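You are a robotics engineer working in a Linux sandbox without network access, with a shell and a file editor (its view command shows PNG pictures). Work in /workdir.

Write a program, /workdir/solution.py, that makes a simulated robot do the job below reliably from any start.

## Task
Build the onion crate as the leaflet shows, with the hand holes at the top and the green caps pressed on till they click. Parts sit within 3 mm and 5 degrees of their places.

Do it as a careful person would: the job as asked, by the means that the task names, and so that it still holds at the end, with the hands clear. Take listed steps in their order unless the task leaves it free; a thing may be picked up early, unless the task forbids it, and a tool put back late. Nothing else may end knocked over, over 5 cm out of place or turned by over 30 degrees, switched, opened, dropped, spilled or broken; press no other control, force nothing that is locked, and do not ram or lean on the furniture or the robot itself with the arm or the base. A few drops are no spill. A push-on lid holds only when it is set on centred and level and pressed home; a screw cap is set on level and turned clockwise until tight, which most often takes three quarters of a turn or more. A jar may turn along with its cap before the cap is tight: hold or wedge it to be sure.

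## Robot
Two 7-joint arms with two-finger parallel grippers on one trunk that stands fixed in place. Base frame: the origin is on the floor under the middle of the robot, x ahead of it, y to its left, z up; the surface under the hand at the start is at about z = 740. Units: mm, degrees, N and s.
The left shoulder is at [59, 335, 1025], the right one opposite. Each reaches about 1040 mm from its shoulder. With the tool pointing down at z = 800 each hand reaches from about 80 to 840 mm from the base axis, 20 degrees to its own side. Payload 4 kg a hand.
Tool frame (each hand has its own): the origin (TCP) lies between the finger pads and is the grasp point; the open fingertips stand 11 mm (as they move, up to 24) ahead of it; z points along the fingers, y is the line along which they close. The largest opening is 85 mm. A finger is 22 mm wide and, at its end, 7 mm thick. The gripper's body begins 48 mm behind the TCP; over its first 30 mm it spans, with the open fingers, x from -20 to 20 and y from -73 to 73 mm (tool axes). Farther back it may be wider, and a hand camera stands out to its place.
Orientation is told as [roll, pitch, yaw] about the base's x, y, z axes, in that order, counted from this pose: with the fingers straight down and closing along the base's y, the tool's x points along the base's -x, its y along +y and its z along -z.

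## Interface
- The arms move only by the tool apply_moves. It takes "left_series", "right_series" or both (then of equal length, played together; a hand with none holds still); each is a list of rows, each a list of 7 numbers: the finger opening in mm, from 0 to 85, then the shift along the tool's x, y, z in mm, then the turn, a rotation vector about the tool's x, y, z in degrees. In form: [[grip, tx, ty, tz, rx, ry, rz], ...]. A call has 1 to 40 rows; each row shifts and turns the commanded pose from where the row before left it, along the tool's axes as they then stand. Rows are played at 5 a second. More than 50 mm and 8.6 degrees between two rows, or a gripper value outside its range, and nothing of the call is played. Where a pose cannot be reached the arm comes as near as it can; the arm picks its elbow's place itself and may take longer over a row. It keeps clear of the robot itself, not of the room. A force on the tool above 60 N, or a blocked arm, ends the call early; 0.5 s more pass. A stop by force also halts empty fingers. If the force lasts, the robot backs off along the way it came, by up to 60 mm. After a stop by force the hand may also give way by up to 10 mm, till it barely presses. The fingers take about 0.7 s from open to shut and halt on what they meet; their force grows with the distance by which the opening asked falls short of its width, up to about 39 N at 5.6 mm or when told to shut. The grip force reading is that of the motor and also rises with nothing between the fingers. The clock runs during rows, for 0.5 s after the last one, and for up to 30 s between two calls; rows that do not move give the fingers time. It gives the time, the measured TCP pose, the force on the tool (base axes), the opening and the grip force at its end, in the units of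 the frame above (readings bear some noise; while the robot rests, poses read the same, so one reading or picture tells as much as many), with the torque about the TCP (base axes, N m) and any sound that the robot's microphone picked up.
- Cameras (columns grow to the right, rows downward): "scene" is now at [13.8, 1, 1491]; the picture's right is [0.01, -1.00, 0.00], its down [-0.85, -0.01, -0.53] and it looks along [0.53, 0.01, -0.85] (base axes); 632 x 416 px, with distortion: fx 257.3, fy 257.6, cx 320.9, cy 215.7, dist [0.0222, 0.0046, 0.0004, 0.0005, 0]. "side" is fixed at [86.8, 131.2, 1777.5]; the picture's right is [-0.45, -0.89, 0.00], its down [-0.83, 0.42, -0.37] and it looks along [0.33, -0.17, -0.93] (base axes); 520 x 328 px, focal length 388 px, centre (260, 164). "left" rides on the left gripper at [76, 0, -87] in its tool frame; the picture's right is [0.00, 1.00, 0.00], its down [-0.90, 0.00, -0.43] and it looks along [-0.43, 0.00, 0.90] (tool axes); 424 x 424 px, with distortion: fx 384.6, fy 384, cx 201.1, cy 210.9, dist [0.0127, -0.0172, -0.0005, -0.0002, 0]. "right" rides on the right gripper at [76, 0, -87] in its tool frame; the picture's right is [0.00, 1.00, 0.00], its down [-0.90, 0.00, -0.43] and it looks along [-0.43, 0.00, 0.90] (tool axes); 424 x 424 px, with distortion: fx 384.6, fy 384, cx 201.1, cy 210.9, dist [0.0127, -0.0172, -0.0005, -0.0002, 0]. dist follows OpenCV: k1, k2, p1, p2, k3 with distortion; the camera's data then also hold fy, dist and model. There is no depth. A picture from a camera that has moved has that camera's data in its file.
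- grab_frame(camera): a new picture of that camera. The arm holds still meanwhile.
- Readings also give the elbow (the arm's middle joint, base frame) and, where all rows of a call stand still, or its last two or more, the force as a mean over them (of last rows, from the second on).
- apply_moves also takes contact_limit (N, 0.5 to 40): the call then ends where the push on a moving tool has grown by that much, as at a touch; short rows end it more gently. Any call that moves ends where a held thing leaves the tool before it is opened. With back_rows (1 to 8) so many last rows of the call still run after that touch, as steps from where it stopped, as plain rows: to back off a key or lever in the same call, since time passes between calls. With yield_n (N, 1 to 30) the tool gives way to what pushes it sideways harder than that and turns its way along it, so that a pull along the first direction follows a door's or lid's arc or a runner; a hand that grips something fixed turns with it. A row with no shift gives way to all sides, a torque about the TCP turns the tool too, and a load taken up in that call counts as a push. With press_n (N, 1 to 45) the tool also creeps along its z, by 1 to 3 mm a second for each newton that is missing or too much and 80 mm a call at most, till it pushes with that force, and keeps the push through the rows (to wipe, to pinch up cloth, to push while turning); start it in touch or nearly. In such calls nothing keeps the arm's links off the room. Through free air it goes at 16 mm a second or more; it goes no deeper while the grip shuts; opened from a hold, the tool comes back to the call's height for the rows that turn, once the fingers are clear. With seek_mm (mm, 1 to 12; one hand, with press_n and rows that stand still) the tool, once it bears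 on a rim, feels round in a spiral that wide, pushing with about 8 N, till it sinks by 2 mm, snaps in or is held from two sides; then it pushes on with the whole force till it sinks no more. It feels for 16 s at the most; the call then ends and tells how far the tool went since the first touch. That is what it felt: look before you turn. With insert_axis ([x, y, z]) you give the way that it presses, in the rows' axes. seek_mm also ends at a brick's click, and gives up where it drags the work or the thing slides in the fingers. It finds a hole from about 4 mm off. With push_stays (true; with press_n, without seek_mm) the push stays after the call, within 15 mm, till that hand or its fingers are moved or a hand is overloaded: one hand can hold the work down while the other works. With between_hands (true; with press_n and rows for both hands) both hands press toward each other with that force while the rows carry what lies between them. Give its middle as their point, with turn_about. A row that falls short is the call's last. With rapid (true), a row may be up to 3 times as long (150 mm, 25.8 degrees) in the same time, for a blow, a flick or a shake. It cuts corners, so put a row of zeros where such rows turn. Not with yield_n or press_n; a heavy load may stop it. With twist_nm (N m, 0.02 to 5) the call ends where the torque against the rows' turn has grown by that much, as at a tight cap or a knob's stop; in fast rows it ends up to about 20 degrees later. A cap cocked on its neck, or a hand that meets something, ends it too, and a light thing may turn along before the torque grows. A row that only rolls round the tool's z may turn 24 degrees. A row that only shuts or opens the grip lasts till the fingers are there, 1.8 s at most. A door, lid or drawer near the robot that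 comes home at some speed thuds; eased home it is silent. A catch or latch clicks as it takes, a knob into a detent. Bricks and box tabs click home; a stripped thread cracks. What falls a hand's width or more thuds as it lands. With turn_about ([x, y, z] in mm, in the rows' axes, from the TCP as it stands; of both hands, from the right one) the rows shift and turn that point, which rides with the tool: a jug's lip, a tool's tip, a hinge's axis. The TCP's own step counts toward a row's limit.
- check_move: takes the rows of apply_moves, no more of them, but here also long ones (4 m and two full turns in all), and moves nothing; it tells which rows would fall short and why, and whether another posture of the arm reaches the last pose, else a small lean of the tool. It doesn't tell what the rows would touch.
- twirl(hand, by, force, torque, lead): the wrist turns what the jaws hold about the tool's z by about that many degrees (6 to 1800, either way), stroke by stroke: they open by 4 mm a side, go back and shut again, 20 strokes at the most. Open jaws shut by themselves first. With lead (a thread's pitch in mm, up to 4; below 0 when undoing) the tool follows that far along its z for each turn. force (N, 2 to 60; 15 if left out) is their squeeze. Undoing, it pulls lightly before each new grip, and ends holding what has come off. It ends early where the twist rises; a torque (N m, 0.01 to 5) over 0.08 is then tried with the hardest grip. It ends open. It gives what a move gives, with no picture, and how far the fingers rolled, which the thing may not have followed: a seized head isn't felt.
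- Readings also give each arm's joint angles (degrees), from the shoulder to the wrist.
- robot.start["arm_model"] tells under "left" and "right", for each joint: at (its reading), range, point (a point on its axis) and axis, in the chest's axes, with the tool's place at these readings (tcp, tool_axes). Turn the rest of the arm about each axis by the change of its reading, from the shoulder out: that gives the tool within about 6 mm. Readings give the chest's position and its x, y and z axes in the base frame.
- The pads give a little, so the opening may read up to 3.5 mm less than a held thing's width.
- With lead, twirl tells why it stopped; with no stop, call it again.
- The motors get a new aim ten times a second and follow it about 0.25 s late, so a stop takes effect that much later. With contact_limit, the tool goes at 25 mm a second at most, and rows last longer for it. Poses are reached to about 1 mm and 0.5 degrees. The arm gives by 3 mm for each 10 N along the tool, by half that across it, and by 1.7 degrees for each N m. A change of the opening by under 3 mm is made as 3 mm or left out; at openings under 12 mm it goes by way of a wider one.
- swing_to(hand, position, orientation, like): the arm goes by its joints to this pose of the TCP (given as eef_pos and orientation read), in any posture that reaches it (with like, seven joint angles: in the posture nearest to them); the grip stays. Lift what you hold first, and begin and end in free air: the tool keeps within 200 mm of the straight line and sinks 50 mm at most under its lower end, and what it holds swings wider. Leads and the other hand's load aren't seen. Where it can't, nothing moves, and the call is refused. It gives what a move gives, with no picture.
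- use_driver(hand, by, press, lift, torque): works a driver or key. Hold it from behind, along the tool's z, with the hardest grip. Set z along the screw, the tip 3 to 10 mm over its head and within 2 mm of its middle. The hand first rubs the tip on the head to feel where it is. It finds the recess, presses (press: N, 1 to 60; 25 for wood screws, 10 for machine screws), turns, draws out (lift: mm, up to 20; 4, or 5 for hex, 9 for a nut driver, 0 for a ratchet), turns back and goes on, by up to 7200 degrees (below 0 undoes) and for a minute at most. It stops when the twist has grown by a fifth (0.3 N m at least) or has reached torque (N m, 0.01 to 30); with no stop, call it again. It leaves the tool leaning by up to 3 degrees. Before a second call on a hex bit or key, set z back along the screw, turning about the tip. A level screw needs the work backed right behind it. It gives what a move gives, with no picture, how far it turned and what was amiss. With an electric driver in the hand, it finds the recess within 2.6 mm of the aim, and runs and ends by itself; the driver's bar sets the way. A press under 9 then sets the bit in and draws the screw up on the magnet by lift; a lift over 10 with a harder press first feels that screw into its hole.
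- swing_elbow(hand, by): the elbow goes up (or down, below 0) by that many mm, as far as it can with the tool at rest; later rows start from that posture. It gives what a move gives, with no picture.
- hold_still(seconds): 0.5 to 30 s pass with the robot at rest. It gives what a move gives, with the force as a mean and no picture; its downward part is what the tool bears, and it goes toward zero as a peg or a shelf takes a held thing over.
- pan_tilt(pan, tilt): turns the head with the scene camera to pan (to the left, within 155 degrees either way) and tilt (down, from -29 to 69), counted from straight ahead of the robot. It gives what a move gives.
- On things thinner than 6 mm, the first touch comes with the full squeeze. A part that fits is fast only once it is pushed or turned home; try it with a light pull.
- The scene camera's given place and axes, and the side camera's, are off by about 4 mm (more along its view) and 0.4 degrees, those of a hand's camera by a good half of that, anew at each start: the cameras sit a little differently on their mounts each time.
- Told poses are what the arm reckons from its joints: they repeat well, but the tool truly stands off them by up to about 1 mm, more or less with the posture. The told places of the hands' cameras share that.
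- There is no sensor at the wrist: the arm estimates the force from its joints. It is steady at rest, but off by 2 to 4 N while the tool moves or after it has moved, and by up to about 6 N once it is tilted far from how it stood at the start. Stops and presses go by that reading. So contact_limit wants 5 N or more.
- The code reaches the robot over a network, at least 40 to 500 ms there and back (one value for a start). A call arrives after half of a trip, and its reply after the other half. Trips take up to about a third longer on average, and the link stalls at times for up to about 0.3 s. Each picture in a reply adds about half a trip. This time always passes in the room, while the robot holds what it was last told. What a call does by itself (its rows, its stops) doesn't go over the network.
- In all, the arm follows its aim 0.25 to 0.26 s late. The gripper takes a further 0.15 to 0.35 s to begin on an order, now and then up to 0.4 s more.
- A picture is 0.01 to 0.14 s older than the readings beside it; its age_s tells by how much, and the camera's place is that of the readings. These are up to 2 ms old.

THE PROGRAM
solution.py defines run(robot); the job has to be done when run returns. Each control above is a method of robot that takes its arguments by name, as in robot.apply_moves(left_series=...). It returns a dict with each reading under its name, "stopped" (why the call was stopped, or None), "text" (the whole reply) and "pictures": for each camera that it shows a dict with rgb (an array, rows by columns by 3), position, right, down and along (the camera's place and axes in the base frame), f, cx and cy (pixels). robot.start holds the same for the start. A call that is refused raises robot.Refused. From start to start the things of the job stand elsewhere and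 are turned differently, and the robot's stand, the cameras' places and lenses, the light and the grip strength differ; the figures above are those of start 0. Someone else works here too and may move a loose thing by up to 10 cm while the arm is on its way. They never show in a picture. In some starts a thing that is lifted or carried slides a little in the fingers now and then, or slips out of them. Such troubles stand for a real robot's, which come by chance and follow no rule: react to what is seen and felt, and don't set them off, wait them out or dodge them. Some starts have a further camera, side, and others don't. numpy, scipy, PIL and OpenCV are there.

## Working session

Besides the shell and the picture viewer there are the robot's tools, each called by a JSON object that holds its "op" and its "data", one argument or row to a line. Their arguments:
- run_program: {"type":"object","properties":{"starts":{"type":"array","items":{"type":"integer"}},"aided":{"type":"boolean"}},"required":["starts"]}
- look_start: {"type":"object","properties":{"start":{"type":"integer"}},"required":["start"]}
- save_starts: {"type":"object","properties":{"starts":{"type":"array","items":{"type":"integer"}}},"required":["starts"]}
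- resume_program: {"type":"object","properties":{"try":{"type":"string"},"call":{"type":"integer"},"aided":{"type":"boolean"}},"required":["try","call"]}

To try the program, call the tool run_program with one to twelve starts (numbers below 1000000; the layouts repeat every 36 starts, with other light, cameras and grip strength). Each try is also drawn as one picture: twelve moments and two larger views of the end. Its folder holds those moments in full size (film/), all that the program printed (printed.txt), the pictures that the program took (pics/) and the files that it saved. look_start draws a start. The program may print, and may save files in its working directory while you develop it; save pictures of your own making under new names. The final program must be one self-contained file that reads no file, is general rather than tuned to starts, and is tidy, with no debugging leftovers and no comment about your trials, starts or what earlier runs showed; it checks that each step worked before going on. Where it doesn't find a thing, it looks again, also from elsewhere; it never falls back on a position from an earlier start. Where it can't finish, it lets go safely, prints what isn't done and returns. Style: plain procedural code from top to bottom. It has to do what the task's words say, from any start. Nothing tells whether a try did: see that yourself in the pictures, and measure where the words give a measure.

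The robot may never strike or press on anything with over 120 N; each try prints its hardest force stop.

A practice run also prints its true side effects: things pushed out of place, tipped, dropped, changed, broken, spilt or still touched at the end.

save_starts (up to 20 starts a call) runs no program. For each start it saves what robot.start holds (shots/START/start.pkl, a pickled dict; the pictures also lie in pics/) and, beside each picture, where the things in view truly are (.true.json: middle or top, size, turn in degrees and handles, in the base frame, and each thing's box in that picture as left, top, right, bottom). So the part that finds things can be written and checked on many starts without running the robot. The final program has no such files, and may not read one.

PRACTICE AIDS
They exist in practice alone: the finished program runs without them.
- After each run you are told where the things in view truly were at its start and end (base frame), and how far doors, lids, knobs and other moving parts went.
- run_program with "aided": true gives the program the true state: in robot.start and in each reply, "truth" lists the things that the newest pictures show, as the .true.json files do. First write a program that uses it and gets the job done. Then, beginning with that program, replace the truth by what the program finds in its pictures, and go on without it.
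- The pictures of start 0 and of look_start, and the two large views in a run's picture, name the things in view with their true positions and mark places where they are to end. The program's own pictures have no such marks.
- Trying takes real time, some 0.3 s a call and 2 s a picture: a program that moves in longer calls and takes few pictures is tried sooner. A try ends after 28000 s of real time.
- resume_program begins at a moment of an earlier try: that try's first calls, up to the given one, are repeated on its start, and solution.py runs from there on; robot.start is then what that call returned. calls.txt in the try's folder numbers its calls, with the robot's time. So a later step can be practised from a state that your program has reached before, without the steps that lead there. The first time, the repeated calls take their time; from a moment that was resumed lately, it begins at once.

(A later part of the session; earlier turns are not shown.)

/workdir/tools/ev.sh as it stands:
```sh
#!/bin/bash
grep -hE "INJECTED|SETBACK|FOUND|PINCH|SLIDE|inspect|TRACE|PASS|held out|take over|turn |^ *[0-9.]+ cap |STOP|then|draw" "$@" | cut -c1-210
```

{"op": "run_program", "data": {
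  "starts": [96,97,98,99,100,101]
}}

```text
start 96: the program ran to its end; ended at 1058 s after 673 calls; force stops 0; side effects: none; picture: runs/026_start96/film.png
truly, at the start (base frame, mm): bottom board middle [590.0, 84.0, 749.0], turned -91.0 degrees; slat middle [410.0, 370.0, 765.0], turned -90.0 degrees; slat middle [448.0, 370.0, 765.0], turned -90.0 degrees; slat middle [486.0, 370.0, 765.0], turned -90.0 degrees; slat middle [524.0, 370.0, 765.0], turned -90.0 degrees; slat middle [562.0, 370.0, 765.0], turned -90.0 degrees; slat middle [600.0, 370.0, 765.0], turned -90.0 degrees; top rail middle [632.0, 370.0, 761.0], turned -90.0 degrees; top rail middle [680.0, 370.0, 761.0], turned -90.0 degrees; corner post middle [513.0, -112.0, 820.0], turned -93.0 degrees; corner post middle [510.0, -176.0, 820.0], turned -93.0 degrees; corner post middle [506.0, -240.0, 820.0], turned -93.0 degrees; corner post middle [503.0, -304.0, 820.0], turned -93.0 degrees; end board middle [588.0, -212.0, 799.0], turned -93.0 degrees; end board middle [653.0, -216.0, 799.0], turned -93.0 degrees; ball cap middle [424.0, -73.0, 759.0], turned -57.0 degrees
truly, at the end (base frame, mm): bottom board middle [520.0, 89.0, 749.0], turned -95.0 degrees; slat middle [456.0, 95.0, 843.0], turned 85.0 degrees; slat middle [585.0, 84.0, 775.0], turned 85.0 degrees; slat middle [585.0, 83.0, 809.0], turned 85.0 degrees; slat middle [456.0, 95.0, 809.0], turned 85.0 degrees; slat middle [456.0, 95.0, 775.0], turned 85.0 degrees; slat middle [585.0, 83.0, 843.0], turned 85.0 degrees; top rail middle [456.0, 95.0, 866.0], turned 85.0 degrees; top rail middle [585.0, 84.0, 866.0], turned 85.0 degrees; corner post middle [446.0, -10.0, 812.0], turned -6.0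 degrees; corner post middle [465.0, 199.0, 812.0], turned -95.0 degrees; corner post middle [594.0, 188.0, 812.0], turned 175.0 degrees; corner post middle [576.0, -21.0, 812.0], turned 85.0 degrees; end board middle [530.0, 194.0, 809.0], turned 175.0 degrees; end board middle [511.0, -16.0, 809.0], turned 175.0 degrees; ball cap middle [594.0, 188.0, 883.0], turned -160.0 degrees
The crate is built.

start 97: the program ran to its end; ended at 1309 s after 793 calls; force stops 0; side effects: none; picture: runs/026_start97/film.png
truly, at the start (base frame, mm): bottom board middle [489.0, 28.0, 749.0], turned -85.0 degrees; slat middle [310.0, 320.0, 765.0], turned -90.0 degrees; slat middle [348.0, 320.0, 765.0], turned -90.0 degrees; slat middle [386.0, 320.0, 765.0], turned -90.0 degrees; slat middle [424.0, 320.0, 765.0], turned -90.0 degrees; slat middle [462.0, 320.0, 765.0], turned -90.0 degrees; slat middle [500.0, 320.0, 765.0], turned -90.0 degrees; top rail middle [532.0, 320.0, 761.0], turned -90.0 degrees; top rail middle [580.0, 320.0, 761.0], turned -90.0 degrees; corner post middle [410.0, -164.0, 820.0], turned -90.0 degrees; corner post middle [410.0, -228.0, 820.0], turned -90.0 degrees; corner post middle [410.0, -292.0, 820.0], turned -90.0 degrees; corner post middle [410.0, -356.0, 820.0], turned -90.0 degrees; end board middle [490.0, -260.0, 799.0], turned -90.0 degrees; end board middle [555.0, -260.0, 799.0], turned -90.0 degrees; ball cap middle [358.0, -90.0, 752.0], turned 60.0 degrees
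truly, at the end (base frame, mm): bottom board middle [489.0, 29.0, 749.0], turned -85.0 degrees; slat middle [425.0, 24.0, 843.0], turned -85.0 degrees; slat middle [554.0, 35.0, 809.0], turned 95.0 degrees; slat middle [425.0, 24.0, 809.0], turned -85.0 degrees; slat middle [554.0, 35.0, 775.0], turned 95.0 degrees; slat middle [424.0, 24.0, 775.0], turned 95.0 degrees; slat middle [554.0, 35.0, 843.0], turned -85.0 degrees; top rail middle [554.0, 35.0, 866.0], turned -85.0 degrees; top rail middle [425.0, 23.0, 866.0], turned -85.0 degrees; corner post middle [416.0, 128.0, 812.0], turned -85.0 degrees; corner post middle [545.0, 139.0, 812.0], turned -175.0 degrees; corner post middle [563.0, -70.0, 812.0], turned 95.0 degrees; corner post middle [433.0, -81.0, 812.0], turned 4.0 degrees; end board middle [499.0, -76.0, 809.0], turned -175.0 degrees; end board middle [481.0, 134.0, 809.0], turned -175.0 degrees; ball cap middle [416.0, 128.0, 884.0], turned -76.0 degrees
Setback: the end board slipped from the fingers
Setback: the cap is not where it was
The crate is built.

start 98: the program ran to its end; ended at 951 s after 614 calls; force stops 0; side effects: none; picture: runs/026_start98/film.png
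truly, at the start (base frame, mm): bottom board middle [582.0, 34.0, 749.0], turned -89.0 degrees; slat middle [410.0, 320.0, 765.0], turned -90.0 degrees; slat middle [448.0, 320.0, 765.0], turned -90.0 degrees; slat middle [486.0, 320.0, 765.0], turned -90.0 degrees; slat middle [524.0, 320.0, 765.0], turned -90.0 degrees; slat middle [562.0, 320.0, 765.0], turned -90.0 degrees; slat middle [600.0, 320.0, 765.0], turned -90.0 degrees; top rail middle [632.0, 320.0, 761.0], turned -90.0 degrees; top rail middle [680.0, 320.0, 761.0], turned -90.0 degrees; corner post middle [510.0, -164.0, 820.0], turned -90.0 degrees; corner post middle [510.0, -228.0, 820.0], turned -90.0 degrees; corner post middle [510.0, -292.0, 820.0], turned -90.0 degrees; corner post middle [510.0, -356.0, 820.0], turned -90.0 degrees; end board middle [590.0, -260.0, 799.0], turned -90.0 degrees; end board middle [655.0, -260.0, 799.0], turned -90.0 degrees; ball cap middle [456.0, -108.0, 751.0], turned 94.0 degrees
truly, at the end (base frame, mm): bottom board middle [582.0, 34.0, 749.0], turned -89.0 degrees; slat middle [517.0, 33.0, 843.0], turned 91.0 degrees; slat middle [648.0, 34.0, 809.0], turned 91.0 degrees; slat middle [517.0, 33.0, 809.0], turned -89.0 degrees; slat middle [647.0, 35.0, 775.0], turned 91.0 degrees; slat middle [517.0, 33.0, 775.0], turned -89.0 degrees; slat middle [647.0, 34.0, 843.0], turned 91.0 degrees; top rail middle [517.0, 34.0, 866.0], turned -89.0 degrees; top rail middle [648.0, 35.0, 866.0], turned 91.0 degrees; corner post middle [515.0, 138.0, 812.0], turned -90.0 degrees; corner post middle [519.0, -72.0, 812.0], turned 0.0 degrees; corner post middle [645.0, 140.0, 812.0], turned -179.0 degrees; corner post middle [649.0, -70.0, 812.0], turned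 91.0 degrees; end board middle [581.0, 139.0, 809.0], turned -179.0 degrees; end board middle [584.0, -71.0, 809.0], turned 1.0 degrees; ball cap middle [515.0, 138.0, 883.0], turned 22.0 degrees
The crate is built.

start 99: the program ran to its end; ended at 1082 s after 702 calls; force stops 0; side effects: none; picture: runs/026_start99/film.png
truly, at the start (base frame, mm): bottom board middle [490.0, 28.0, 749.0], turned -94.0 degrees; slat middle [310.0, 320.0, 765.0], turned -90.0 degrees; slat middle [348.0, 320.0, 765.0], turned -90.0 degrees; slat middle [386.0, 320.0, 765.0], turned -90.0 degrees; slat middle [424.0, 320.0, 765.0], turned -90.0 degrees; slat middle [462.0, 320.0, 765.0], turned -90.0 degrees; slat middle [500.0, 320.0, 765.0], turned -90.0 degrees; top rail middle [532.0, 320.0, 761.0], turned -90.0 degrees; top rail middle [580.0, 320.0, 761.0], turned -90.0 degrees; corner post middle [410.0, -164.0, 820.0], turned -90.0 degrees; corner post middle [410.0, -228.0, 820.0], turned -90.0 degrees; corner post middle [410.0, -292.0, 820.0], turned -90.0 degrees; corner post middle [410.0, -356.0, 820.0], turned -90.0 degrees; end board middle [490.0, -260.0, 799.0], turned -90.0 degrees; end board middle [555.0, -260.0, 799.0], turned -90.0 degrees; ball cap middle [461.0, -162.0, 759.0], turned -43.0 degrees
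truly, at the end (base frame, mm): bottom board middle [490.0, 28.0, 749.0], turned -94.0 degrees; slat middle [555.0, 24.0, 843.0], turned -94.0 degrees; slat middle [555.0, 24.0, 809.0], turned 86.0 degrees; slat middle [426.0, 33.0, 809.0], turned 86.0 degrees; slat middle [555.0, 24.0, 775.0], turned 86.0 degrees; slat middle [426.0, 33.0, 775.0], turned 86.0 degrees; slat middle [426.0, 33.0, 843.0], turned -94.0 degrees; top rail middle [426.0, 33.0, 866.0], turned -94.0 degrees; top rail middle [555.0, 23.0, 866.0], turned 86.0 degrees; corner post middle [563.0, 128.0, 812.0], turned 175.0 degrees; corner post middle [548.0, -81.0, 812.0], turned 86.0 degrees; corner post middle [419.0, -72.0, 812.0], turned -4.0 degrees; corner post middle [433.0, 137.0, 812.0], turned -93.0 degrees; end board middle [483.0, -77.0, 809.0], turned 176.0 degrees; end board middle [498.0, 133.0, 809.0], turned 176.0 degrees; ball cap middle [563.0, 128.0, 883.0], turned -143.0 degrees
Setback: the cap is not where it was
The crate is built.

start 100: the program ran to its end; ended at 1105 s after 690 calls; force stops 0; side effects: none; picture: runs/026_start100/film.png
truly, at the start (base frame, mm): bottom board middle [624.0, 35.0, 749.0], turned -87.0 degrees; slat middle [460.0, 320.0, 765.0], turned -90.0 degrees; slat middle [498.0, 320.0, 765.0], turned -90.0 degrees; slat middle [536.0, 320.0, 765.0], turned -90.0 degrees; slat middle [574.0, 320.0, 765.0], turned -90.0 degrees; slat middle [612.0, 320.0, 765.0], turned -90.0 degrees; slat middle [650.0, 320.0, 765.0], turned -90.0 degrees; top rail middle [682.0, 320.0, 761.0], turned -90.0 degrees; top rail middle [730.0, 320.0, 761.0], turned -90.0 degrees; corner post middle [545.0, -169.0, 820.0], turned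 -87.0 degrees; corner post middle [549.0, -233.0, 820.0], turned -87.0 degrees; corner post middle [552.0, -297.0, 820.0], turned -87.0 degrees; corner post middle [556.0, -361.0, 820.0], turned -87.0 degrees; end board middle [630.0, -261.0, 799.0], turned -87.0 degrees; end board middle [695.0, -257.0, 799.0], turned -87.0 degrees; ball cap middle [433.0, -134.0, 759.0], turned -55.0 degrees
truly, at the end (base frame, mm): bottom board middle [575.0, 30.0, 749.0], turned -91.0 degrees; slat middle [641.0, 30.0, 775.0], turned 89.0 degrees; slat middle [640.0, 30.0, 809.0], turned 89.0 degrees; slat middle [511.0, 32.0, 843.0], turned 89.0 degrees; slat middle [511.0, 32.0, 809.0], turned -91.0 degrees; slat middle [511.0, 32.0, 775.0], turned 89.0 degrees; slat middle [640.0, 30.0, 843.0], turned 89.0 degrees; top rail middle [510.0, 32.0, 866.0], turned 89.0 degrees; top rail middle [641.0, 29.0, 866.0], turned -91.0 degrees; corner post middle [638.0, -75.0, 812.0], turned 89.0 degrees; corner post middle [642.0, 135.0, 812.0], turned 179.0 degrees; corner post middle [512.0, 137.0, 812.0], turned -91.0 degrees; corner post middle [508.0, -73.0, 812.0], turned -2.0 degrees; end board middle [573.0, -75.0, 809.0], turned -1.0 degrees; end board middle [578.0, 136.0, 809.0], turned 179.0 degrees; ball cap middle [642.0, 135.0, 883.0], turned 7.0 degrees
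The crate is built.

start 101: the program ran to its end; ended at 1279 s after 717 calls; force stops 0; side effects: none; picture: runs/026_start101/film.png
truly, at the start (base frame, mm): bottom board middle [541.0, 40.0, 749.0], turned -83.0 degrees; slat middle [362.0, 341.0, 765.0], turned -89.0 degrees; slat middle [400.0, 342.0, 765.0], turned -89.0 degrees; slat middle [438.0, 343.0, 765.0], turned -89.0 degrees; slat middle [476.0, 344.0, 765.0], turned -89.0 degrees; slat middle [514.0, 344.0, 765.0], turned -89.0 degrees; slat middle [552.0, 345.0, 765.0], turned -89.0 degrees; top rail middle [584.0, 346.0, 761.0], turned -89.0 degrees; top rail middle [632.0, 347.0, 761.0], turned -89.0 degrees; corner post middle [440.0, -175.0, 820.0], turned -85.0 degrees; corner post middle [446.0, -239.0, 820.0], turned -85.0 degrees; corner post middle [451.0, -302.0, 820.0], turned -85.0 degrees; corner post middle [456.0, -366.0, 820.0], turned -85.0 degrees; end board middle [528.0, -264.0, 799.0], turned -85.0 degrees; end board middle [593.0, -259.0, 799.0], turned -85.0 degrees; ball cap middle [419.0, -135.0, 759.0], turned -50.0 degrees
truly, at the end (base frame, mm): bottom board middle [541.0, 41.0, 749.0], turned -83.0 degrees; slat middle [477.0, 34.0, 843.0], turned -83.0 degrees; slat middle [606.0, 49.0, 809.0], turned 97.0 degrees; slat middle [477.0, 34.0, 809.0], turned 97.0 degrees; slat middle [606.0, 49.0, 775.0], turned 97.0 degrees; slat middle [477.0, 33.0, 775.0], turned -83.0 degrees; slat middle [606.0, 49.0, 843.0], turned 97.0 degrees; top rail middle [477.0, 33.0, 866.0], turned -83.0 degrees; top rail middle [605.0, 48.0, 866.0], turned 97.0 degrees; corner post middle [465.0, 137.0, 812.0], turned -83.0 degrees; corner post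 middle [618.0, -56.0, 812.0], turned 97.0 degrees; corner post middle [489.0, -71.0, 812.0], turned 6.0 degrees; corner post middle [594.0, 153.0, 812.0], turned -173.0 degrees; end board middle [553.0, -64.0, 809.0], turned 7.0 degrees; end board middle [530.0, 145.0, 809.0], turned 7.0 degrees; ball cap middle [594.0, 153.0, 883.0], turned -125.0 degrees
Setback: the cap is not where it was
The crate is built.
```

```bash
cd /workdir; ls -d runs/026*; for s in 96 97 98 99 100 101; do echo == $s; tools/ev.sh runs/026_start$s/log.txt | tail -25; done
```

```text
runs/026_start100
runs/026_start101
runs/026_start96
runs/026_start97
runs/026_start98
runs/026_start99
== 96
  99.2 draw 46.59 [-80.  10.   0.] -4.43
 115.2 drawn [3.5, 0.8, 3.3] [-0.03, 0.07, -0.27]
 400.5 then 1.48 93.42 [ 1.3  -0.28 93.19 -0.01  0.13  0.15]
 445.0 then 1.27 92.78 [ 0.32  0.48 92.53 -0.06 -0.14 -0.42]
 486.7 then 0.94 59.84 [ 0.1   0.42 59.64  0.27 -0.11 -0.3 ]
 529.8 then 0.6 59.21 [ 0.4  -0.29 58.73 -0.18  0.27  0.02]
 574.3 then 1.2 24.54 [ 0.37  0.81 24.53 -0.12 -0.   -0.16]
 619.5 then 0.32 25.19 [ 0.24 -0.06 24.96 -0.24  0.12  0.01]
 740.6 cap [ 388.26 -333.36  758.65] tilt 0.0 [ 0. -0.  1.] 0.8
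 822.3 cap [ 385.15 -256.06  758.62] tilt 0.0 [ 0. -0.  1.] 0.89
 884.9 cap [ 461.19 -140.91  758.5 ] tilt 0.0 [0. 0. 1.] 0.8
 964.5 cap [423.71 -73.84 758.45] tilt 0.0 [-0. -0.  1.] 0.86
1047.3 inspect [('s', 0.81, 112), ('s', 0.6, 211), ('s', 0.76, 215), ('s', 0.7, 181), ('s', 0.63, 197), ('s', 0.84, 103), ('r', 0.87, 852), ('r', 0.88, 845), ('p', 0.81, 158), ('p', 0.86, 152), ('p', 0.58, 154)
== 97
 261.1    STOP stopped in row 12 (right hand): the held thing left the tool; the commanded pose is now the measured one
 261.1 SETBACK the end board slipped from the fingers 
 321.4 FOUND end board [ 376.92 -158.85  766.31] on board [ 216.11  -94.94   15.75  -39.61 -107.48   87.05] None
 338.2 PASS left 1.46 (6.6, 0) [  2.11 -14.85  33.  ] 66 taker 1.34 (3.4, 16) [-36.     0.    97.92] [-0. -0.]
 358.4 held out [ 0.8  -0.17 -0.73  0.03 -0.6  -1.89] 0.84 180 66.0
 363.8 take over [ 4.29  2.66  3.29 -0.24 -0.08 -1.13] 0.95 199
 533.7 then 0.77 93.27 [ 0.39  0.26 92.71 -0.22  0.32 -0.06]
 585.1 then 1.38 92.37 [ 0.58  1.03 92.22  0.01 -0.09 -0.12]
 626.9 then 0.43 59.06 [ 0.17 -0.19 58.7  -0.01 -0.21  0.12]
 671.2 then 0.67 58.31 [ 0.49  0.28 58.22  0.09 -0.05 -0.1 ]
 717.0 then 1.13 25.34 [-0.27 -0.38 25.32 -0.07  0.01  0.41]
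 761.4 then 0.78 25.21 [-0.57  0.19 24.82  0.07  0.22  0.19]
 872.1 cap [ 304.44 -338.42  759.64] tilt 0.0 [-0. -0.  1.] 0.74
 940.4 cap [ 308.88 -209.13  758.59] tilt 0.0 [0. 0. 1.] 0.89
 971.8 then 1.49 8.74 [ 0.83  1.24  8.74  0.01 -0.02  0.11]
1012.2 cap [354.11 -90.97 752.09] tilt 96.32 [-0.06  0.99 -0.11] 0.86
1012.2 turn right 8.05 (1.8, 6) leans [ 16.52 -43.89] [-0.   39.54] to [ 411.53 -197.17  767.87] [-0.1   0.18  0.98]
1061.8 cap [ 411.42 -195.47  776.38] tilt 0.0 [0. 0. 1.] 0.88
1155.6 cap [ 489.12 -423.03  751.77] tilt 0.0 [-0.  0.  1.] 0.82
1171.3 SETBACK the cap is not where it was 
1203.2 cap [ 429.54 -429.29  752.48] tilt 0.0 [ 0. -0.  1.] 0.91
1218.4 cap [ 429.64 -429.09  752.6 ] tilt 0.0 [0. 0. 1.] 0.89
1304.2 inspect [('s', 0.74, 86), ('s', 0.74, 167), ('s', 0.66, 154), ('s', 0.88, 253), ('s', 0.73, 205), ('s', 0.83, 82), ('r', 0.92, 703), ('r', 0.88, 793), ('p', 0.9, 138), ('p', 0.67, 138), ('p', 0.76, 139),
== 98
 347.2 then 0.67 93.26 [ 0.57  0.09 93.18  0.07 -0.05  0.14]
 392.0 then 1.37 93.48 [ 0.72 -0.14 92.34  0.39  0.65  0.23]
 437.5 then 0.55 59.02 [ 0.4  -0.04 58.84  0.05  0.11  0.12]
 479.9 then 0.88 58.42 [-0.55 -0.12 58.31 -0.24 -0.05  0.32]
 525.3 then 1.18 24.85 [-1.03  0.09 24.68  0.24 -0.09 -0.23]
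 569.1 then 0.41 25.07 [ 0.05  0.35 24.88  0.29  0.1  -0.04]
 682.5 cap [ 429.33 -292.35  759.04] tilt 0.0 [0. 0. 1.] 0.86
 743.6 cap [ 415.13 -227.37  758.95] tilt 0.0 [-0.  0.  1.] 0.86
 804.5 cap [ 455.08 -108.4   750.54] tilt 0.0 [0. 0. 1.] 0.73
 873.5 cap [ 577.17 -393.57  758.82] tilt 0.0 [-0.  0.  1.] 0.78
 942.3 inspect [('s', 0.6, 114), ('s', 0.77, 141), ('s', 0.73, 179), ('s', 0.69, 233), ('s', 0.8, 217), ('s', 0.86, 58), ('r', 0.95, 773), ('r', 0.84, 614), ('p', 0.87, 134), ('p', 0.5, 106), ('p', 0.58, 159), 
== 99
 354.7 then 0.93 92.93 [-0.79  0.21 92.84  0.52  0.04  0.16]
 404.5 then 1.06 93.19 [ 0.16  0.11 92.96 -0.91 -0.1  -0.24]
 453.3 then 1.9 58.91 [-1.73  0.53 58.3   0.14  0.35 -0.13]
 504.5 then 0.39 58.65 [-0.26 -0.2  58.53 -0.21 -0.06 -0.05]
 586.6 then 0.47 25.15 [ 0.36 -0.22 24.53  0.31 -0.35  0.02]
 628.6 then 1.37 25.38 [ 0.69  0.89 25.01 -0.11 -0.21 -0.17]
 736.9 cap [ 390.8  -422.75  750.67] tilt 0.0 [-0.  0.  1.] 0.79
 801.5 cap [ 286.03 -284.54  758.15] tilt 0.0 [0. 0. 1.] 0.74
 813.8 SETBACK the cap is not where it was 
 852.2 cap [ 324.62 -329.54  758.36] tilt 0.0 [0. 0. 1.] 0.83
 868.0 cap [ 324.76 -329.64  758.6 ] tilt 0.0 [ 0. -0.  1.] 0.69
 956.4 cap [ 329.42 -244.58  758.19] tilt 0.0 [0. 0. 1.] 0.8
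1015.0 cap [ 461.15 -160.54  757.63] tilt 0.0 [0. 0. 1.] 0.79
1076.0 inspect [('s', 0.88, 64), ('s', 0.85, 168), ('s', 0.78, 140), ('s', 0.72, 250), ('s', 0.59, 203), ('s', 0.7, 66), ('r', 0.89, 752), ('r', 0.94, 666), ('p', 0.69, 154), ('p', 0.85, 143), ('p', 0.77, 140),
== 100
 100.5 draw 46.77 [-60.   0.   0.] -5.2
 118.7 drawn [1.9, 0.1, 5.2] [0.03, -0.05, -0.17]
 300.2 then 0.57 36.87 [-0.16 -0.38 36.61 -0.08  0.25  0.16]
 400.9 then 0.63 92.36 [ 0.35  0.21 92.18  0.14 -0.1  -0.18]
 447.7 then 1.1 93.45 [ 0.03  0.92 92.81 -0.13  0.37 -0.04]
 496.0 then 1.11 58.88 [ 0.84 -0.61 58.66 -0.09 -0.12  0.06]
 542.1 then 0.81 59.21 [-0.61  0.25 58.82  0.02 -0.23  0.04]
 588.2 then 0.6 25.08 [-0.09  0.3  24.53  0.02 -0.32 -0.14]
 633.5 then 0.31 24.49 [-0.16 -0.22 24.42 -0.19 -0.03  0.02]
 756.0 cap [ 461.65 -401.79  758.37] tilt 0.0 [0. 0. 1.] 0.8
 842.4 cap [ 472.25 -301.71  758.13] tilt 0.0 [0. 0. 1.] 0.94
 925.9 cap [ 435.67 -228.9   757.85] tilt 0.0 [0. 0. 1.] 0.82
1013.5 cap [ 432.78 -135.07  758.21] tilt 0.0 [0. 0. 1.] 0.78
1096.5 inspect [('s', 0.79, 156), ('s', 0.8, 161), ('s', 0.4, 72), ('s', 0.69, 107), ('s', 0.63, 197), ('s', 0.66, 67), ('r', 0.9, 832), ('r', 0.92, 620), ('p', 0.77, 134), ('p', 0.72, 165), ('p', 0.79, 144), (
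== 101
 410.6 then 0.93 93.11 [-0.06 -0.53 93.06  0.16  0.02 -0.18]
 466.8 then 0.68 93.48 [ 0.42 -0.21 93.03  0.09  0.26 -0.06]
 522.7 then 0.99 59.23 [ 0.84 -0.43 58.79  0.05 -0.25 -0.05]
 574.7 then 1.29 59.23 [ 0.48  0.3  58.83 -0.01  0.23  0.47]
 627.2 then 0.36 24.99 [-0.26  0.17 24.42 -0.02  0.33 -0.04]
 679.6 then 0.56 24.99 [-0.46  0.07 24.74  0.06  0.14 -0.13]
 811.6 cap [ 328.6  -354.79  758.79] tilt 0.0 [ 0. -0.  1.] 0.86
 902.8 cap [ 370.76 -308.35  758.92] tilt 0.0 [-0.  0.  1.] 0.74
 916.9 SETBACK the cap is not where it was 
 953.3 cap [ 406.54 -261.89  758.9 ] tilt 0.0 [0. 0. 1.] 0.89
 971.9 cap [ 406.56 -261.68  758.41] tilt 0.0 [0. 0. 1.] 0.9
1074.6 cap [ 351.08 -239.78  758.91] tilt 0.0 [0. 0. 1.] 0.82
1169.6 cap [ 418.74 -134.9   758.31] tilt 0.0 [-0.  0.  1.] 0.88
1270.8 inspect [('s', 0.72, 117), ('s', 0.83, 179), ('s', 0.78, 172), ('s', 0.91, 246), ('s', 0.93, 188), ('s', 0.83, 70), ('r', 0.87, 913), ('r', 0.94, 806), ('p', 0.85, 164), ('p', 0.82, 162), ('p', 0.75, 143
```

View /workdir/runs/026_start97/film.png

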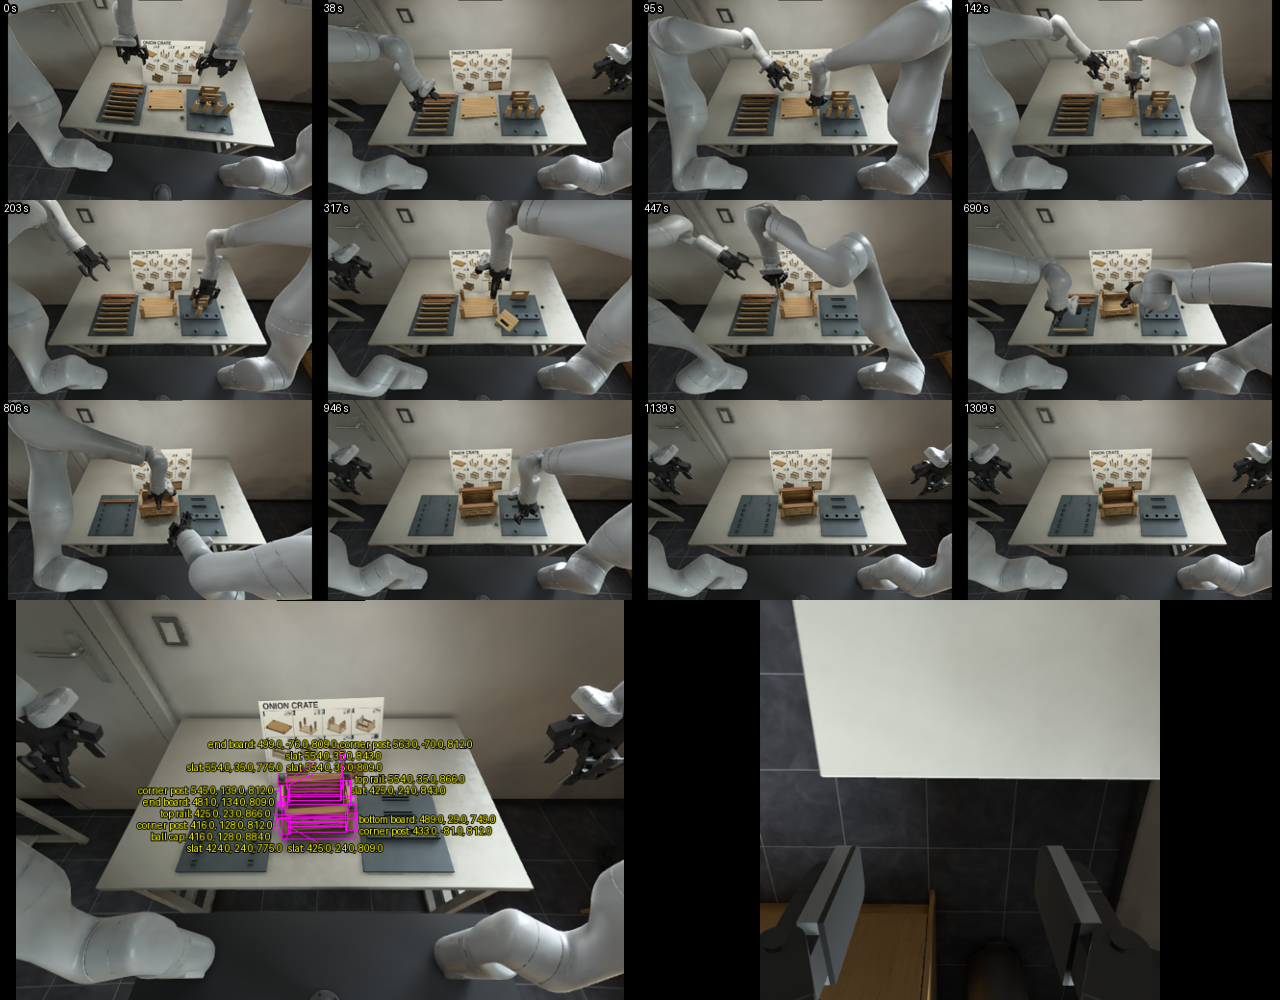

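```bash
cd /workdir; sed -n '/^1012.2 cap/,$p' runs/026_start97/log.txt | cut -c1-220 | head -90; for s in 96 97 98 99 100 101; do echo $s $(grep -c snap runs/026_start$s/log.txt) $(grep -cE "TRACE|NO SWING|resync" runs/026_start$s/log.txt); done
```

```text
1012.2 cap [354.11 -90.97 752.09] tilt 96.32 [-0.06  0.99 -0.11] 0.86
1012.2 turn right 8.05 (1.8, 6) leans [ 16.52 -43.89] [-0.   39.54] to [ 411.53 -197.17  767.87] [-0.1   0.18  0.98]
1021.7 take cap [-0.07  0.48  0.6  -0.   -0.    0.  ] found 0.68 42 lag [2.67 2.92 1.96] None
1027.7 gripped True 23.5 [3.6, 1.6, 4.8]
1027.7    in fingers [ 0.15 -0.14 -0.27 -0.25 -0.28 -0.03] 0.45
1037.4   push 10 6 - [ 0.   0.1 -8.2] [1.2, 0.7, 6.0]
1045.9    view right 315 5 88
1051.0    view right 225 2 48
1056.8    view right 135 2 -3
1061.8    view right 45 5 -103
1061.8    green [ 0.    0.   -2.62] 3.27
1061.8    hole 0.13 [-0.04  1.    0.02]
1061.8    outline 0.68
1061.8 cap [ 411.42 -195.47  776.38] tilt 0.0 [0. 0. 1.] 0.88
1061.8 WAY right cap 0.22 room (3.4, 0) grasp [-0.    0.   27.22] [0. 0.] rolls -47 -116
1074.5 take cap [-0.5  -0.03 -0.   -0.    0.   -0.  ] found 0.85 40 lag [-0.48 -0.46 -0.11] None
1080.6 gripped True 23.3 [1.6, -0.4, 1.0]
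1080.6    in fingers [-0.36  0.04  0.07 -0.14 -0.06  0.25] 0.88
1086.7   crate [-0.14  0.08 -0.06] 0.8 3 156 [-1.09  0.36  0.96]
1086.7   held [-0.02 -0.07  2.22 -0.    0.    0.  ] f 0.86 29 None
1086.7   off [ 0.6   0.6  35.19 -0.   -0.09  0.13] 0.85
1091.3   crate [ 0.04 -0.03  0.01] 0.81 3 156 [-1.1   0.28  0.9 ]
1091.3   held [ 0.03  0.07 -0.12  0.   -0.   -0.  ] f 0.86 24 None
1091.3   off [-0.55 -0.04  0.18 -0.03 -0.07 -0.34] 0.57
1095.5   push 17.82 7 - [  0.7   0.  -14.8] [0.7, -1.4, 7.2]
1095.5 down short 0.68
1098.7   push 22.4 28 stopped [ 0.2  1.  -1.5] [1.4, -0.3, 5.4]
1103.2   push 30.4 38 stopped [0.5 0.9 0. ] [2.0, -0.7, 3.4]
1108.7   crate [-0.23 -0.12 -0.09] 0.79 3 156 [-1.37  0.15  1.03]
1108.7 placed [-0.11 -0.29  1.62 -0.   -0.   -0.  ] 0.79 0.31 1.62  None
1120.5    NEW heard snap
1120.5   push 50 7 stopped [  0.1   0.6 -20.1] [-0.1, 0.5, 3.6]
1124.3   push 32.0 40 stopped [1.7 4.7 0.2] [0.0, 0.3, 4.9]
1130.0 CHECKPOINT call 686 cap 1 cpu 102.23
1139.2    resync right [ 1.6  -2.6  11.9  -0.6   1.    0.21]
1142.2    view right 315 16 109
1146.7    view right 225 3 18
1151.1    view right 135 3 -42
1155.6    view right 45 3 -124
1155.6    green [  7.5 -10.   -7.5] 3.24
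1155.6    hole 0.21 [ 0.52  0.83 -0.19]
1155.6    outline 0.67
1155.6 cap [ 489.12 -423.03  751.77] tilt 0.0 [-0.  0.  1.] 0.82
1155.6 WAY right cap 0.44 room (1.7, 0) grasp [ 0.71 -2.64 26.99] [-0. 10.] rolls 114 32
1171.3 take cap [ 8.85  7.57  0.    0.   -0.   -0.  ] found 0.11 37 lag [1.3  0.71 0.11] None
1171.3 SETBACK the cap is not where it was 
1182.7 board [ 1.18  0.59 -0.   -0.   -0.    0.14] 0.83 0.0 [490.56  28.35 758.    -0.     0.   -85.1 ]
1190.2    view right 315 16 110
1194.6    view right 225 16 24
1199.1    view right 135 16 -57
1203.2    view right 45 17 -132
1203.2    green [-67.5  -15.    -0.27] 3.28
1203.2    hole 0.22 [0.14 0.97 0.19]
1203.2    outline 0.53
1203.2 cap [ 429.54 -429.29  752.48] tilt 0.0 [ 0. -0.  1.] 0.91
1205.7    view right 45 17 -129
1209.7    view right 135 16 -54
1214.1    view right 225 16 25
1218.4    view right 315 16 111
1218.4    green [ 0.    0.   -0.98] 3.26
1218.4    hole 0.21 [-0.45  0.89  0.08]
1218.4    outline 0.42
1218.4 cap [ 429.64 -429.09  752.6 ] tilt 0.0 [0. 0. 1.] 0.89
1218.4 WAY right cap 0.44 room (1.7, 0) grasp [ 1.37  2.36 26.99] [  0. -10.] rolls 30 127
1228.2 take cap [-0.45  0.04 -0.   -0.   -0.    0.  ] found 0.84 26 lag [ 0.89 -0.07 -0.93] None
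1234.1 gripped True 24.0 [3.1, 1.2, 2.4]
1234.1    in fingers [-0.67  0.18  0.84 -0.11  0.09 -0.16] 0.29
1241.6   crate [-0.87 -0.47  0.42] 0.88 1 223 [-0.44 -0.04  0.8 ]
1241.6   held [ 0.    0.02 -0.45 -0.   -0.   -0.  ] f 0.59 42 None
1241.6   off [-3.15 -0.46 31.72 -0.11  0.04 -0.53] 3.18
1245.8   crate [-0.03 -0.05 -0.24] 0.84 1 229 [-0.51 -0.01  0.83]
1245.8   held [ 0.06  0.21 -0.77  0.   -0.    0.  ] f 0.73 39 None
1245.8   off [ 1.    0.34 -0.6  -0.09  0.01  0.18] 1.07
1249.0   crate [-0.16  0.12  0.02] 0.85 1 228 [-0.63  0.08  0.8 ]
1249.0   held [ 0.02 -0.25 -0.03 -0.   -0.   -0.  ] f 0.75 41 None
1249.0   off [-0.2  -0.05 -0.23 -0.09  0.02  0.07] 0.2
1252.7   push 17.41 7 - [  0.7   0.9 -13.8] [2.1, 0.3, 5.9]
1252.7 down short 1.27
1256.0   push 22.4 28 - [ 1.7  0.8 -2.9] [-1.4, -2.5, 28.5]
1261.8   push 30.4 38 - [ 2.7  1.7 -0.4] [-3.2, -5.5, 40.4]
1268.6   crate [ 0.05 -0.02  0.06] 0.85 1 225 [-0.51  0.12  0.83]
1268.6 placed [-0.56 -0.7   0.93  0.    0.    0.  ] 0.76 0.9 0.93  None
1274.4   push 50 7 stopped [  0.5  -0.1 -18.7] [1.8, -0.2, 2.5]
1278.5    NEW heard snap
1278.5   push 32.0 40 - [ 3.2  3.6 -1.6] [0.0, -2.4, 36.0]
1292.6    view left 315 5 94
1296.6    view left 225 5 7
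1300.1    view left 135 7 0
1304.2    view left 45 4 -74
1304.2 inspect [('s', 0.74, 86), ('s', 0.74, 167), ('s', 0.66, 154), ('s', 0.88, 253), ('s', 0.73, 205), ('s', 0.83, 82), ('r', 0.92, 703), ('r', 0.88, 793), ('p', 0.9, 138), ('p', 0.67, 138), ('p', 0.76, 139), ('p', 0.6
96 4 3
97 4 1
98 4 3
99 4 3
100 4 4
101 4 3
```

```bash
cd /workdir; cat src/g_put.py
```

```text
# ---------------------------------------------------------------- putting a part in

def crate_body(across=3.0, turn=1.0):
    return body(crate_parts(), job["board"]["pose"], (across, across, 0, 0, 0, turn))


def watcher_body(view):
    """The two arms don't quite agree on where things are, so the idle hand's picture may shift a little."""
    return body([view], shifted(job["board"]["pose"], UP * 50), (1.5, 1.5, 0.7, 0.15, 0.15, 0.2))


def seated(seat):
    return job["board"]["pose"] @ seat


def watch(hand, slot, others, aside=0):
    """Bring the idle hand's camera to where it sees a part go in, across the crate's corner."""
    board = job["board"]["pose"]
    target = apply(seated(slot["seats"][0]), SHAPES[slot["kind"]]["middle"]) + UP * slot["entry"] * 0.7

    def misfit(sight):
        x, y, z = sight @ board[:3, :3]
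        wanted = {"end board": 30, "slat": 60, "rail": 60}.get(slot["kind"], 45) + aside
        across, down = np.degrees(np.arctan2(abs(y), abs(x))), np.degrees(np.arcsin(-z))
        return ((across - wanted) / 40) ** 2 + ((down - 28) / 25) ** 2 + max(SIDE[hand] * sight[1] + 0.3, 0)

    job[hand]["grip"] = 85
    return go_to_view(hand, target, 340, misfit, others)


def look_at_crate(hand):
    """Pictures from both hands, with the crate placed anew in them; none if it is no longer there."""
    views = [look(hand), look(OTHER[hand])]
    if job[hand]["holds"] is not None:
        job[hand]["holds"]["pose"] = views[0]["tool"] @ job[hand]["in hand"]
    crate, watcher, results = crate_body(), watcher_body(views[1]), []
    for span in (0, 4, 12):
        move_body(crate, np.zeros(6))
        move_body(watcher, np.zeros(6))
        if span:
            search(views[:1], crate, (span, span, 0, 0, 0, span / 4), 2)
        move_body(watcher, -best_step(views[1:], crate_parts(), watcher["about"], (7, 7, 0, 0, 0, 0), 2))
        fit(views, [crate, watcher], reaches=(3, 2.5, 2.5))
        results.append((share_found(crate_parts()) - span / 300, crate["step"], watcher["step"]))
        if results[-1][0] > 0.82:
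            break
    share, crate_step, watcher_step = max(results, key=lambda result: result[0])
    log("  crate", crate_step[[0, 1, 5]], share, len(results), int(job["board"]["shown"]), watcher_step[:3])  #DEV
    if share <= 0.55: keep("nocrate", views)  #DEV
    move_body(crate, crate_step * (share > 0.55))
    move_body(watcher, watcher_step)
    return views if share > 0.55 else []


def locate_in_fingers(hand, views):
    """Find the held part in pictures, the hand's own first; it may have slid or turned between the pads.
    Returns a body for fitting it further."""
    part, tool = job[hand]["holds"], views[0]["tool"]
    y, up = tool[:3, 1], between_fingers(tool[:3, 1])
    about = from_axes(apply(tool, (0, 0, 5)), [np.cross(y, up), y, up])
    spread, spans, moves = (1.5, 0.6, 1.5, 0.2, 1.5, 0.2), (10, 0, 30, 0, 14, 0), (1, 0, 1, 0, 1, 0)
    if part["kind"] == "cap":
        spread, spans, moves = (0.1, 0.3, 1.5, 0, 0, 0), (0, 0, 8, 0, 0, 0), 0
    slide = step_of(job[hand]["in hand"] @ inv(job[hand]["as gripped"])) * moves
    part["pose"] = stepped(tool, slide) @ job[hand]["as gripped"]
    locate(views, [part], about, spread, spans)
    return body([part], about, np.array(spread) * (1, 1, 1, 0.5, 1, 0.5))


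def locate_over_crate(hand):
    """Measure where the held part is against the crate. Returns the tool's true pose, or None."""
    part, views = job[hand]["holds"], look_at_crate(hand)
    if not views:
        return None
    before = part["pose"]  #DEV
    held = locate_in_fingers(hand, views)
    fit(views, [crate_body(1, 0.3), watcher_body(views[1]), held], reaches=(2.5, 2.5))
    job[hand]["in hand"] = inv(views[0]["tool"]) @ part["pose"]
    log("  held", step_of(inv(held["about"]) @ part["pose"] @ inv(before) @ held["about"]), "f", part["found"], int(part["shown"]), truth_near(part["kind"], middle_of(part)))  #DEV
    keep("held_" + part["kind"], views)  #DEV
    return views[0]["tool"]


def offsets(part, pose):
    """How far the part stands sideways, and how high, at its worst, from where it would be at that pose."""
    form = SHAPES[part["kind"]]
    points = np.array([(0, 0, 0), form["middle"]]) if part["kind"] == "cap" else box_corners(form["bounds"])
    off = apply(part["pose"], points) - apply(pose, points)
    return norm(off[:, :2], axis=1).max(), off[:, 2].max()


def has_room_at(hand, seat):
    """Whether the fingers stay clear of everything till the held part is all but home."""
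    put = shifted(seated(seat) @ inv(job[hand]["in hand"]), 1.5 * UP)
    return clearance(put, opening(hand), others_than(job[hand]["holds"])) > 0


def line_up(hand, slot, seat):
    """Bring the held part just over its seat, correcting by the pictures till it is true."""
    part = job[hand]["holds"]
    for attempt in range(6):
        tool = locate_over_crate(hand)
        if tool is None:
            return False
        wanted = shifted(seated(seat), UP * (slot["entry"] + 4))
        aside, above = offsets(part, wanted)
        log("  off", step_of(inv(wanted) @ part["pose"]), aside)  #DEV
        if above < 8 and aside < 0.55 + 0.2 * attempt:
            return True
        if not has_room_at(hand, seat):
            return False
        aim = steer(hand, tool, wanted @ inv(job[hand]["in hand"]), 0.65 if aside < 2 and above < 8 else 1.0)
        move(hand, [shifted(aim, UP * max(job[hand]["aim"][2, 3] - aim[2, 3], 6))], stride=20)
        move(hand, [aim], stride=20, rest=2, contact_limit=12)
    return False


def lower(hand, slot, seat):
    """Lower the held part, looking again where it may have caught. Returns whether it went in.
    A slat or a cap that has caught would only turn in the fingers, so it isn't pushed on."""
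    part = job[hand]["holds"]
    short = offsets(part, seated(seat))[1]
    for most, force in {"slat": [(14, 8), (150, 8), (150, 16)], "cap": [(150, 7)]}.get(part["kind"], [(150, 8), (150, 16)]):
        short -= push_down(hand, min(short + force / 3, most), force)
        log("down short", short)  #DEV
        if short < (6 if part["kind"] == "cap" else 4):
            return True
        if force > 8 or part["kind"] != "post":
            if locate_over_crate(hand) is None:
                return False
            aside, short = offsets(part, seated(seat))
            log("then", aside, short, step_of(inv(seated(seat)) @ part["pose"]))  #DEV
            if short < 4 or short > slot["entry"] - 3 or aside > 4:
                return short < 4 and aside < 4
    return False


def insert(hand, slot, seat):
    """Line the held part up and lower it into its seat, anew if it catches. Returns whether it went in."""
    part, bias = job[hand]["holds"], np.zeros(3)
    for side in (1, -1, 0):
        if not line_up(hand, slot, shifted(seat, bias)):
            return False
        if lower(hand, slot, seat):
            return True
        drift = apply(inv(job["board"]["pose"]), part["pose"][:3, 3]) - seat[:3, 3]
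        bias = np.clip(bias - 0.7 * drift, -1, 1) * (1, 1, 0)
        if part["kind"] == "cap":
            bias = 1.5 * side * np.cross(job[hand]["aim"][:3, 1], UP) @ job["board"]["pose"][:3, :3]
        lowest = apply(part["pose"], SHAPES[part["kind"]]["outline"])[:, 2].min()
        clear = apply(seated(seat), SHAPES[part["kind"]]["outline"])[:, 2].min() + slot["entry"] + 6
        move_by(hand, UP * max(clear - lowest, 4), stride=10)
    return False


def press(hand, force):
    """Push down firmly, then ease off."""
    aim = job[hand]["aim"]
    went = push_down(hand, 0.8 * force, force)
    move(hand, [shifted(aim, UP * (1.5 - went))], stride=5)


def has_clicked():
    return "snap" in job["heard"] or "click" in job["heard"]


def choose_seat(hand, slots):
    """The best of these slots, and its seat, for the held part as it now sits in the fingers."""
    part, choices = job[hand]["holds"], []
    for slot in slots:
        for seat in slot["seats"]:
            put = seated(seat) @ inv(job[hand]["in hand"])
            strain = reach_strain(hand, put, underside(hand))
            if strain < 1 and put[2, 2] < -0.3 and has_room_at(hand, seat):
                choices.append((strain - put[2, 2], slot, seat))
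    if not choices:
        raise Setback(f"the {part['kind']} cannot be put in as it sits in the fingers")
    return min(choices, key=lambda choice: choice[0])[1:]


def put_in(hand, slots, slot=None, seat=None):
    """Put the held part into a slot, or else into the best of these. Returns the slot."""
    part = job[hand]["holds"]
    job["heard"] = ""
    for aside in (0, -25, 25, -10):
        if seat is None:
            park(hand)
            find_crate(OTHER[hand])
            slot, seat = choose_seat(hand, slots)
            put = seated(seat) @ inv(job[hand]["in hand"])
            watch(OTHER[hand], slot, [put, raised(put, underside(hand))], aside)
        above = raised(seated(seat) @ inv(job[hand]["in hand"]), underside(hand))
        if travel(hand, above, rest=2) and insert(hand, slot, seat):
            for force in (28, 38) if part["kind"] == "cap" else (14,):
                if not has_clicked() or part["kind"] != "cap":
                    press(hand, force)
            let_go(hand)
            confirm_seated(hand, part, seat)
            return slot
        seat = None
    raise Setback(f"the {part['kind']} would not go in")


def confirm_seated(hand, part, seat):
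    """See that a part that was let go sits home, and press it down if it stands proud. A cap has to click."""
    is_cap = part["kind"] == "cap"
    for attempt in range(4):
        part["pose"] = seated(seat)
        if is_cap and has_clicked():
            return part.update(placed=True)
        views = look_at_crate(hand)
        if not views:
            break
        part["pose"] = seated(seat)
        found = locate(views, [part], part["pose"], (1, 1, 2) + (0.05 if is_cap else 0.7,) * 3, (2, 2, 14, 0, 0, 0), 0.75)
        tell_which_way_round(views, part, -10 if part.get("stray") else 10)
        aside, above = offsets(part, seated(seat))
        log("placed", step_of(inv(seated(seat)) @ part["pose"]), found, aside, above, job["heard"], truth_near(part["kind"], middle_of(part)))  #DEV
        keep("placed_" + part["kind"], views)  #DEV
        is_there = found > 0.35 and aside < 2.5 and abs(above) < 4.5 if is_cap else found > 0.5 and aside < 6
        if is_there and not is_cap and above < 2.2:
            return part.update(placed=True, pose=seated(seat))
        if not is_there or attempt == 3:
            break
        tap_down(hand, part, 40 if is_cap else 22)
    lose(part)
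    raise Setback(f"the {part['kind']} is not in its seat")


def touching_poses(hand, point, things):
    """Poses in which the shut fingertips touch a point and none of these things, the easiest first."""
    poses = [tool_pose(point, yaw, (0, lean)) @ frame((11 * np.sign(lean), 0, -fingertip(0)))
             for yaw in range(0, 360, 30) for lean in range(-45, 46, 15)]
    poses = [pose for pose in poses if posture(hand, pose)["strain"] < 1 and clearance(pose, 0, things) > 0]
    return sorted(poses, key=lambda pose: posture(hand, pose)["strain"] + 10 * pose[2, 2])


def touch(hand, pose):
    """Bring the shut fingertips down on what lies at a pose."""
    job[hand].update(grip=0, gap=0)
    if not travel(hand, shifted(pose, UP * 25), rest=3):
        return False
    move(hand, [steer(hand, look(hand)["tool"], shifted(pose, UP * 20))], rest=2)
    return push_down(hand, 50, 7) < 45


def tap_down(hand, part, force):
    """Press on a part's top with the shut fingertips."""
    top = apply(part["pose"], (0, 0, SHAPES[part["kind"]]["bounds"][:, 5].max()))
    for pose in touching_poses(hand, top, others_than(part))[:3]:
        if touch(hand, pose):
            press(hand, force)
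            break
    let_go(hand)
```

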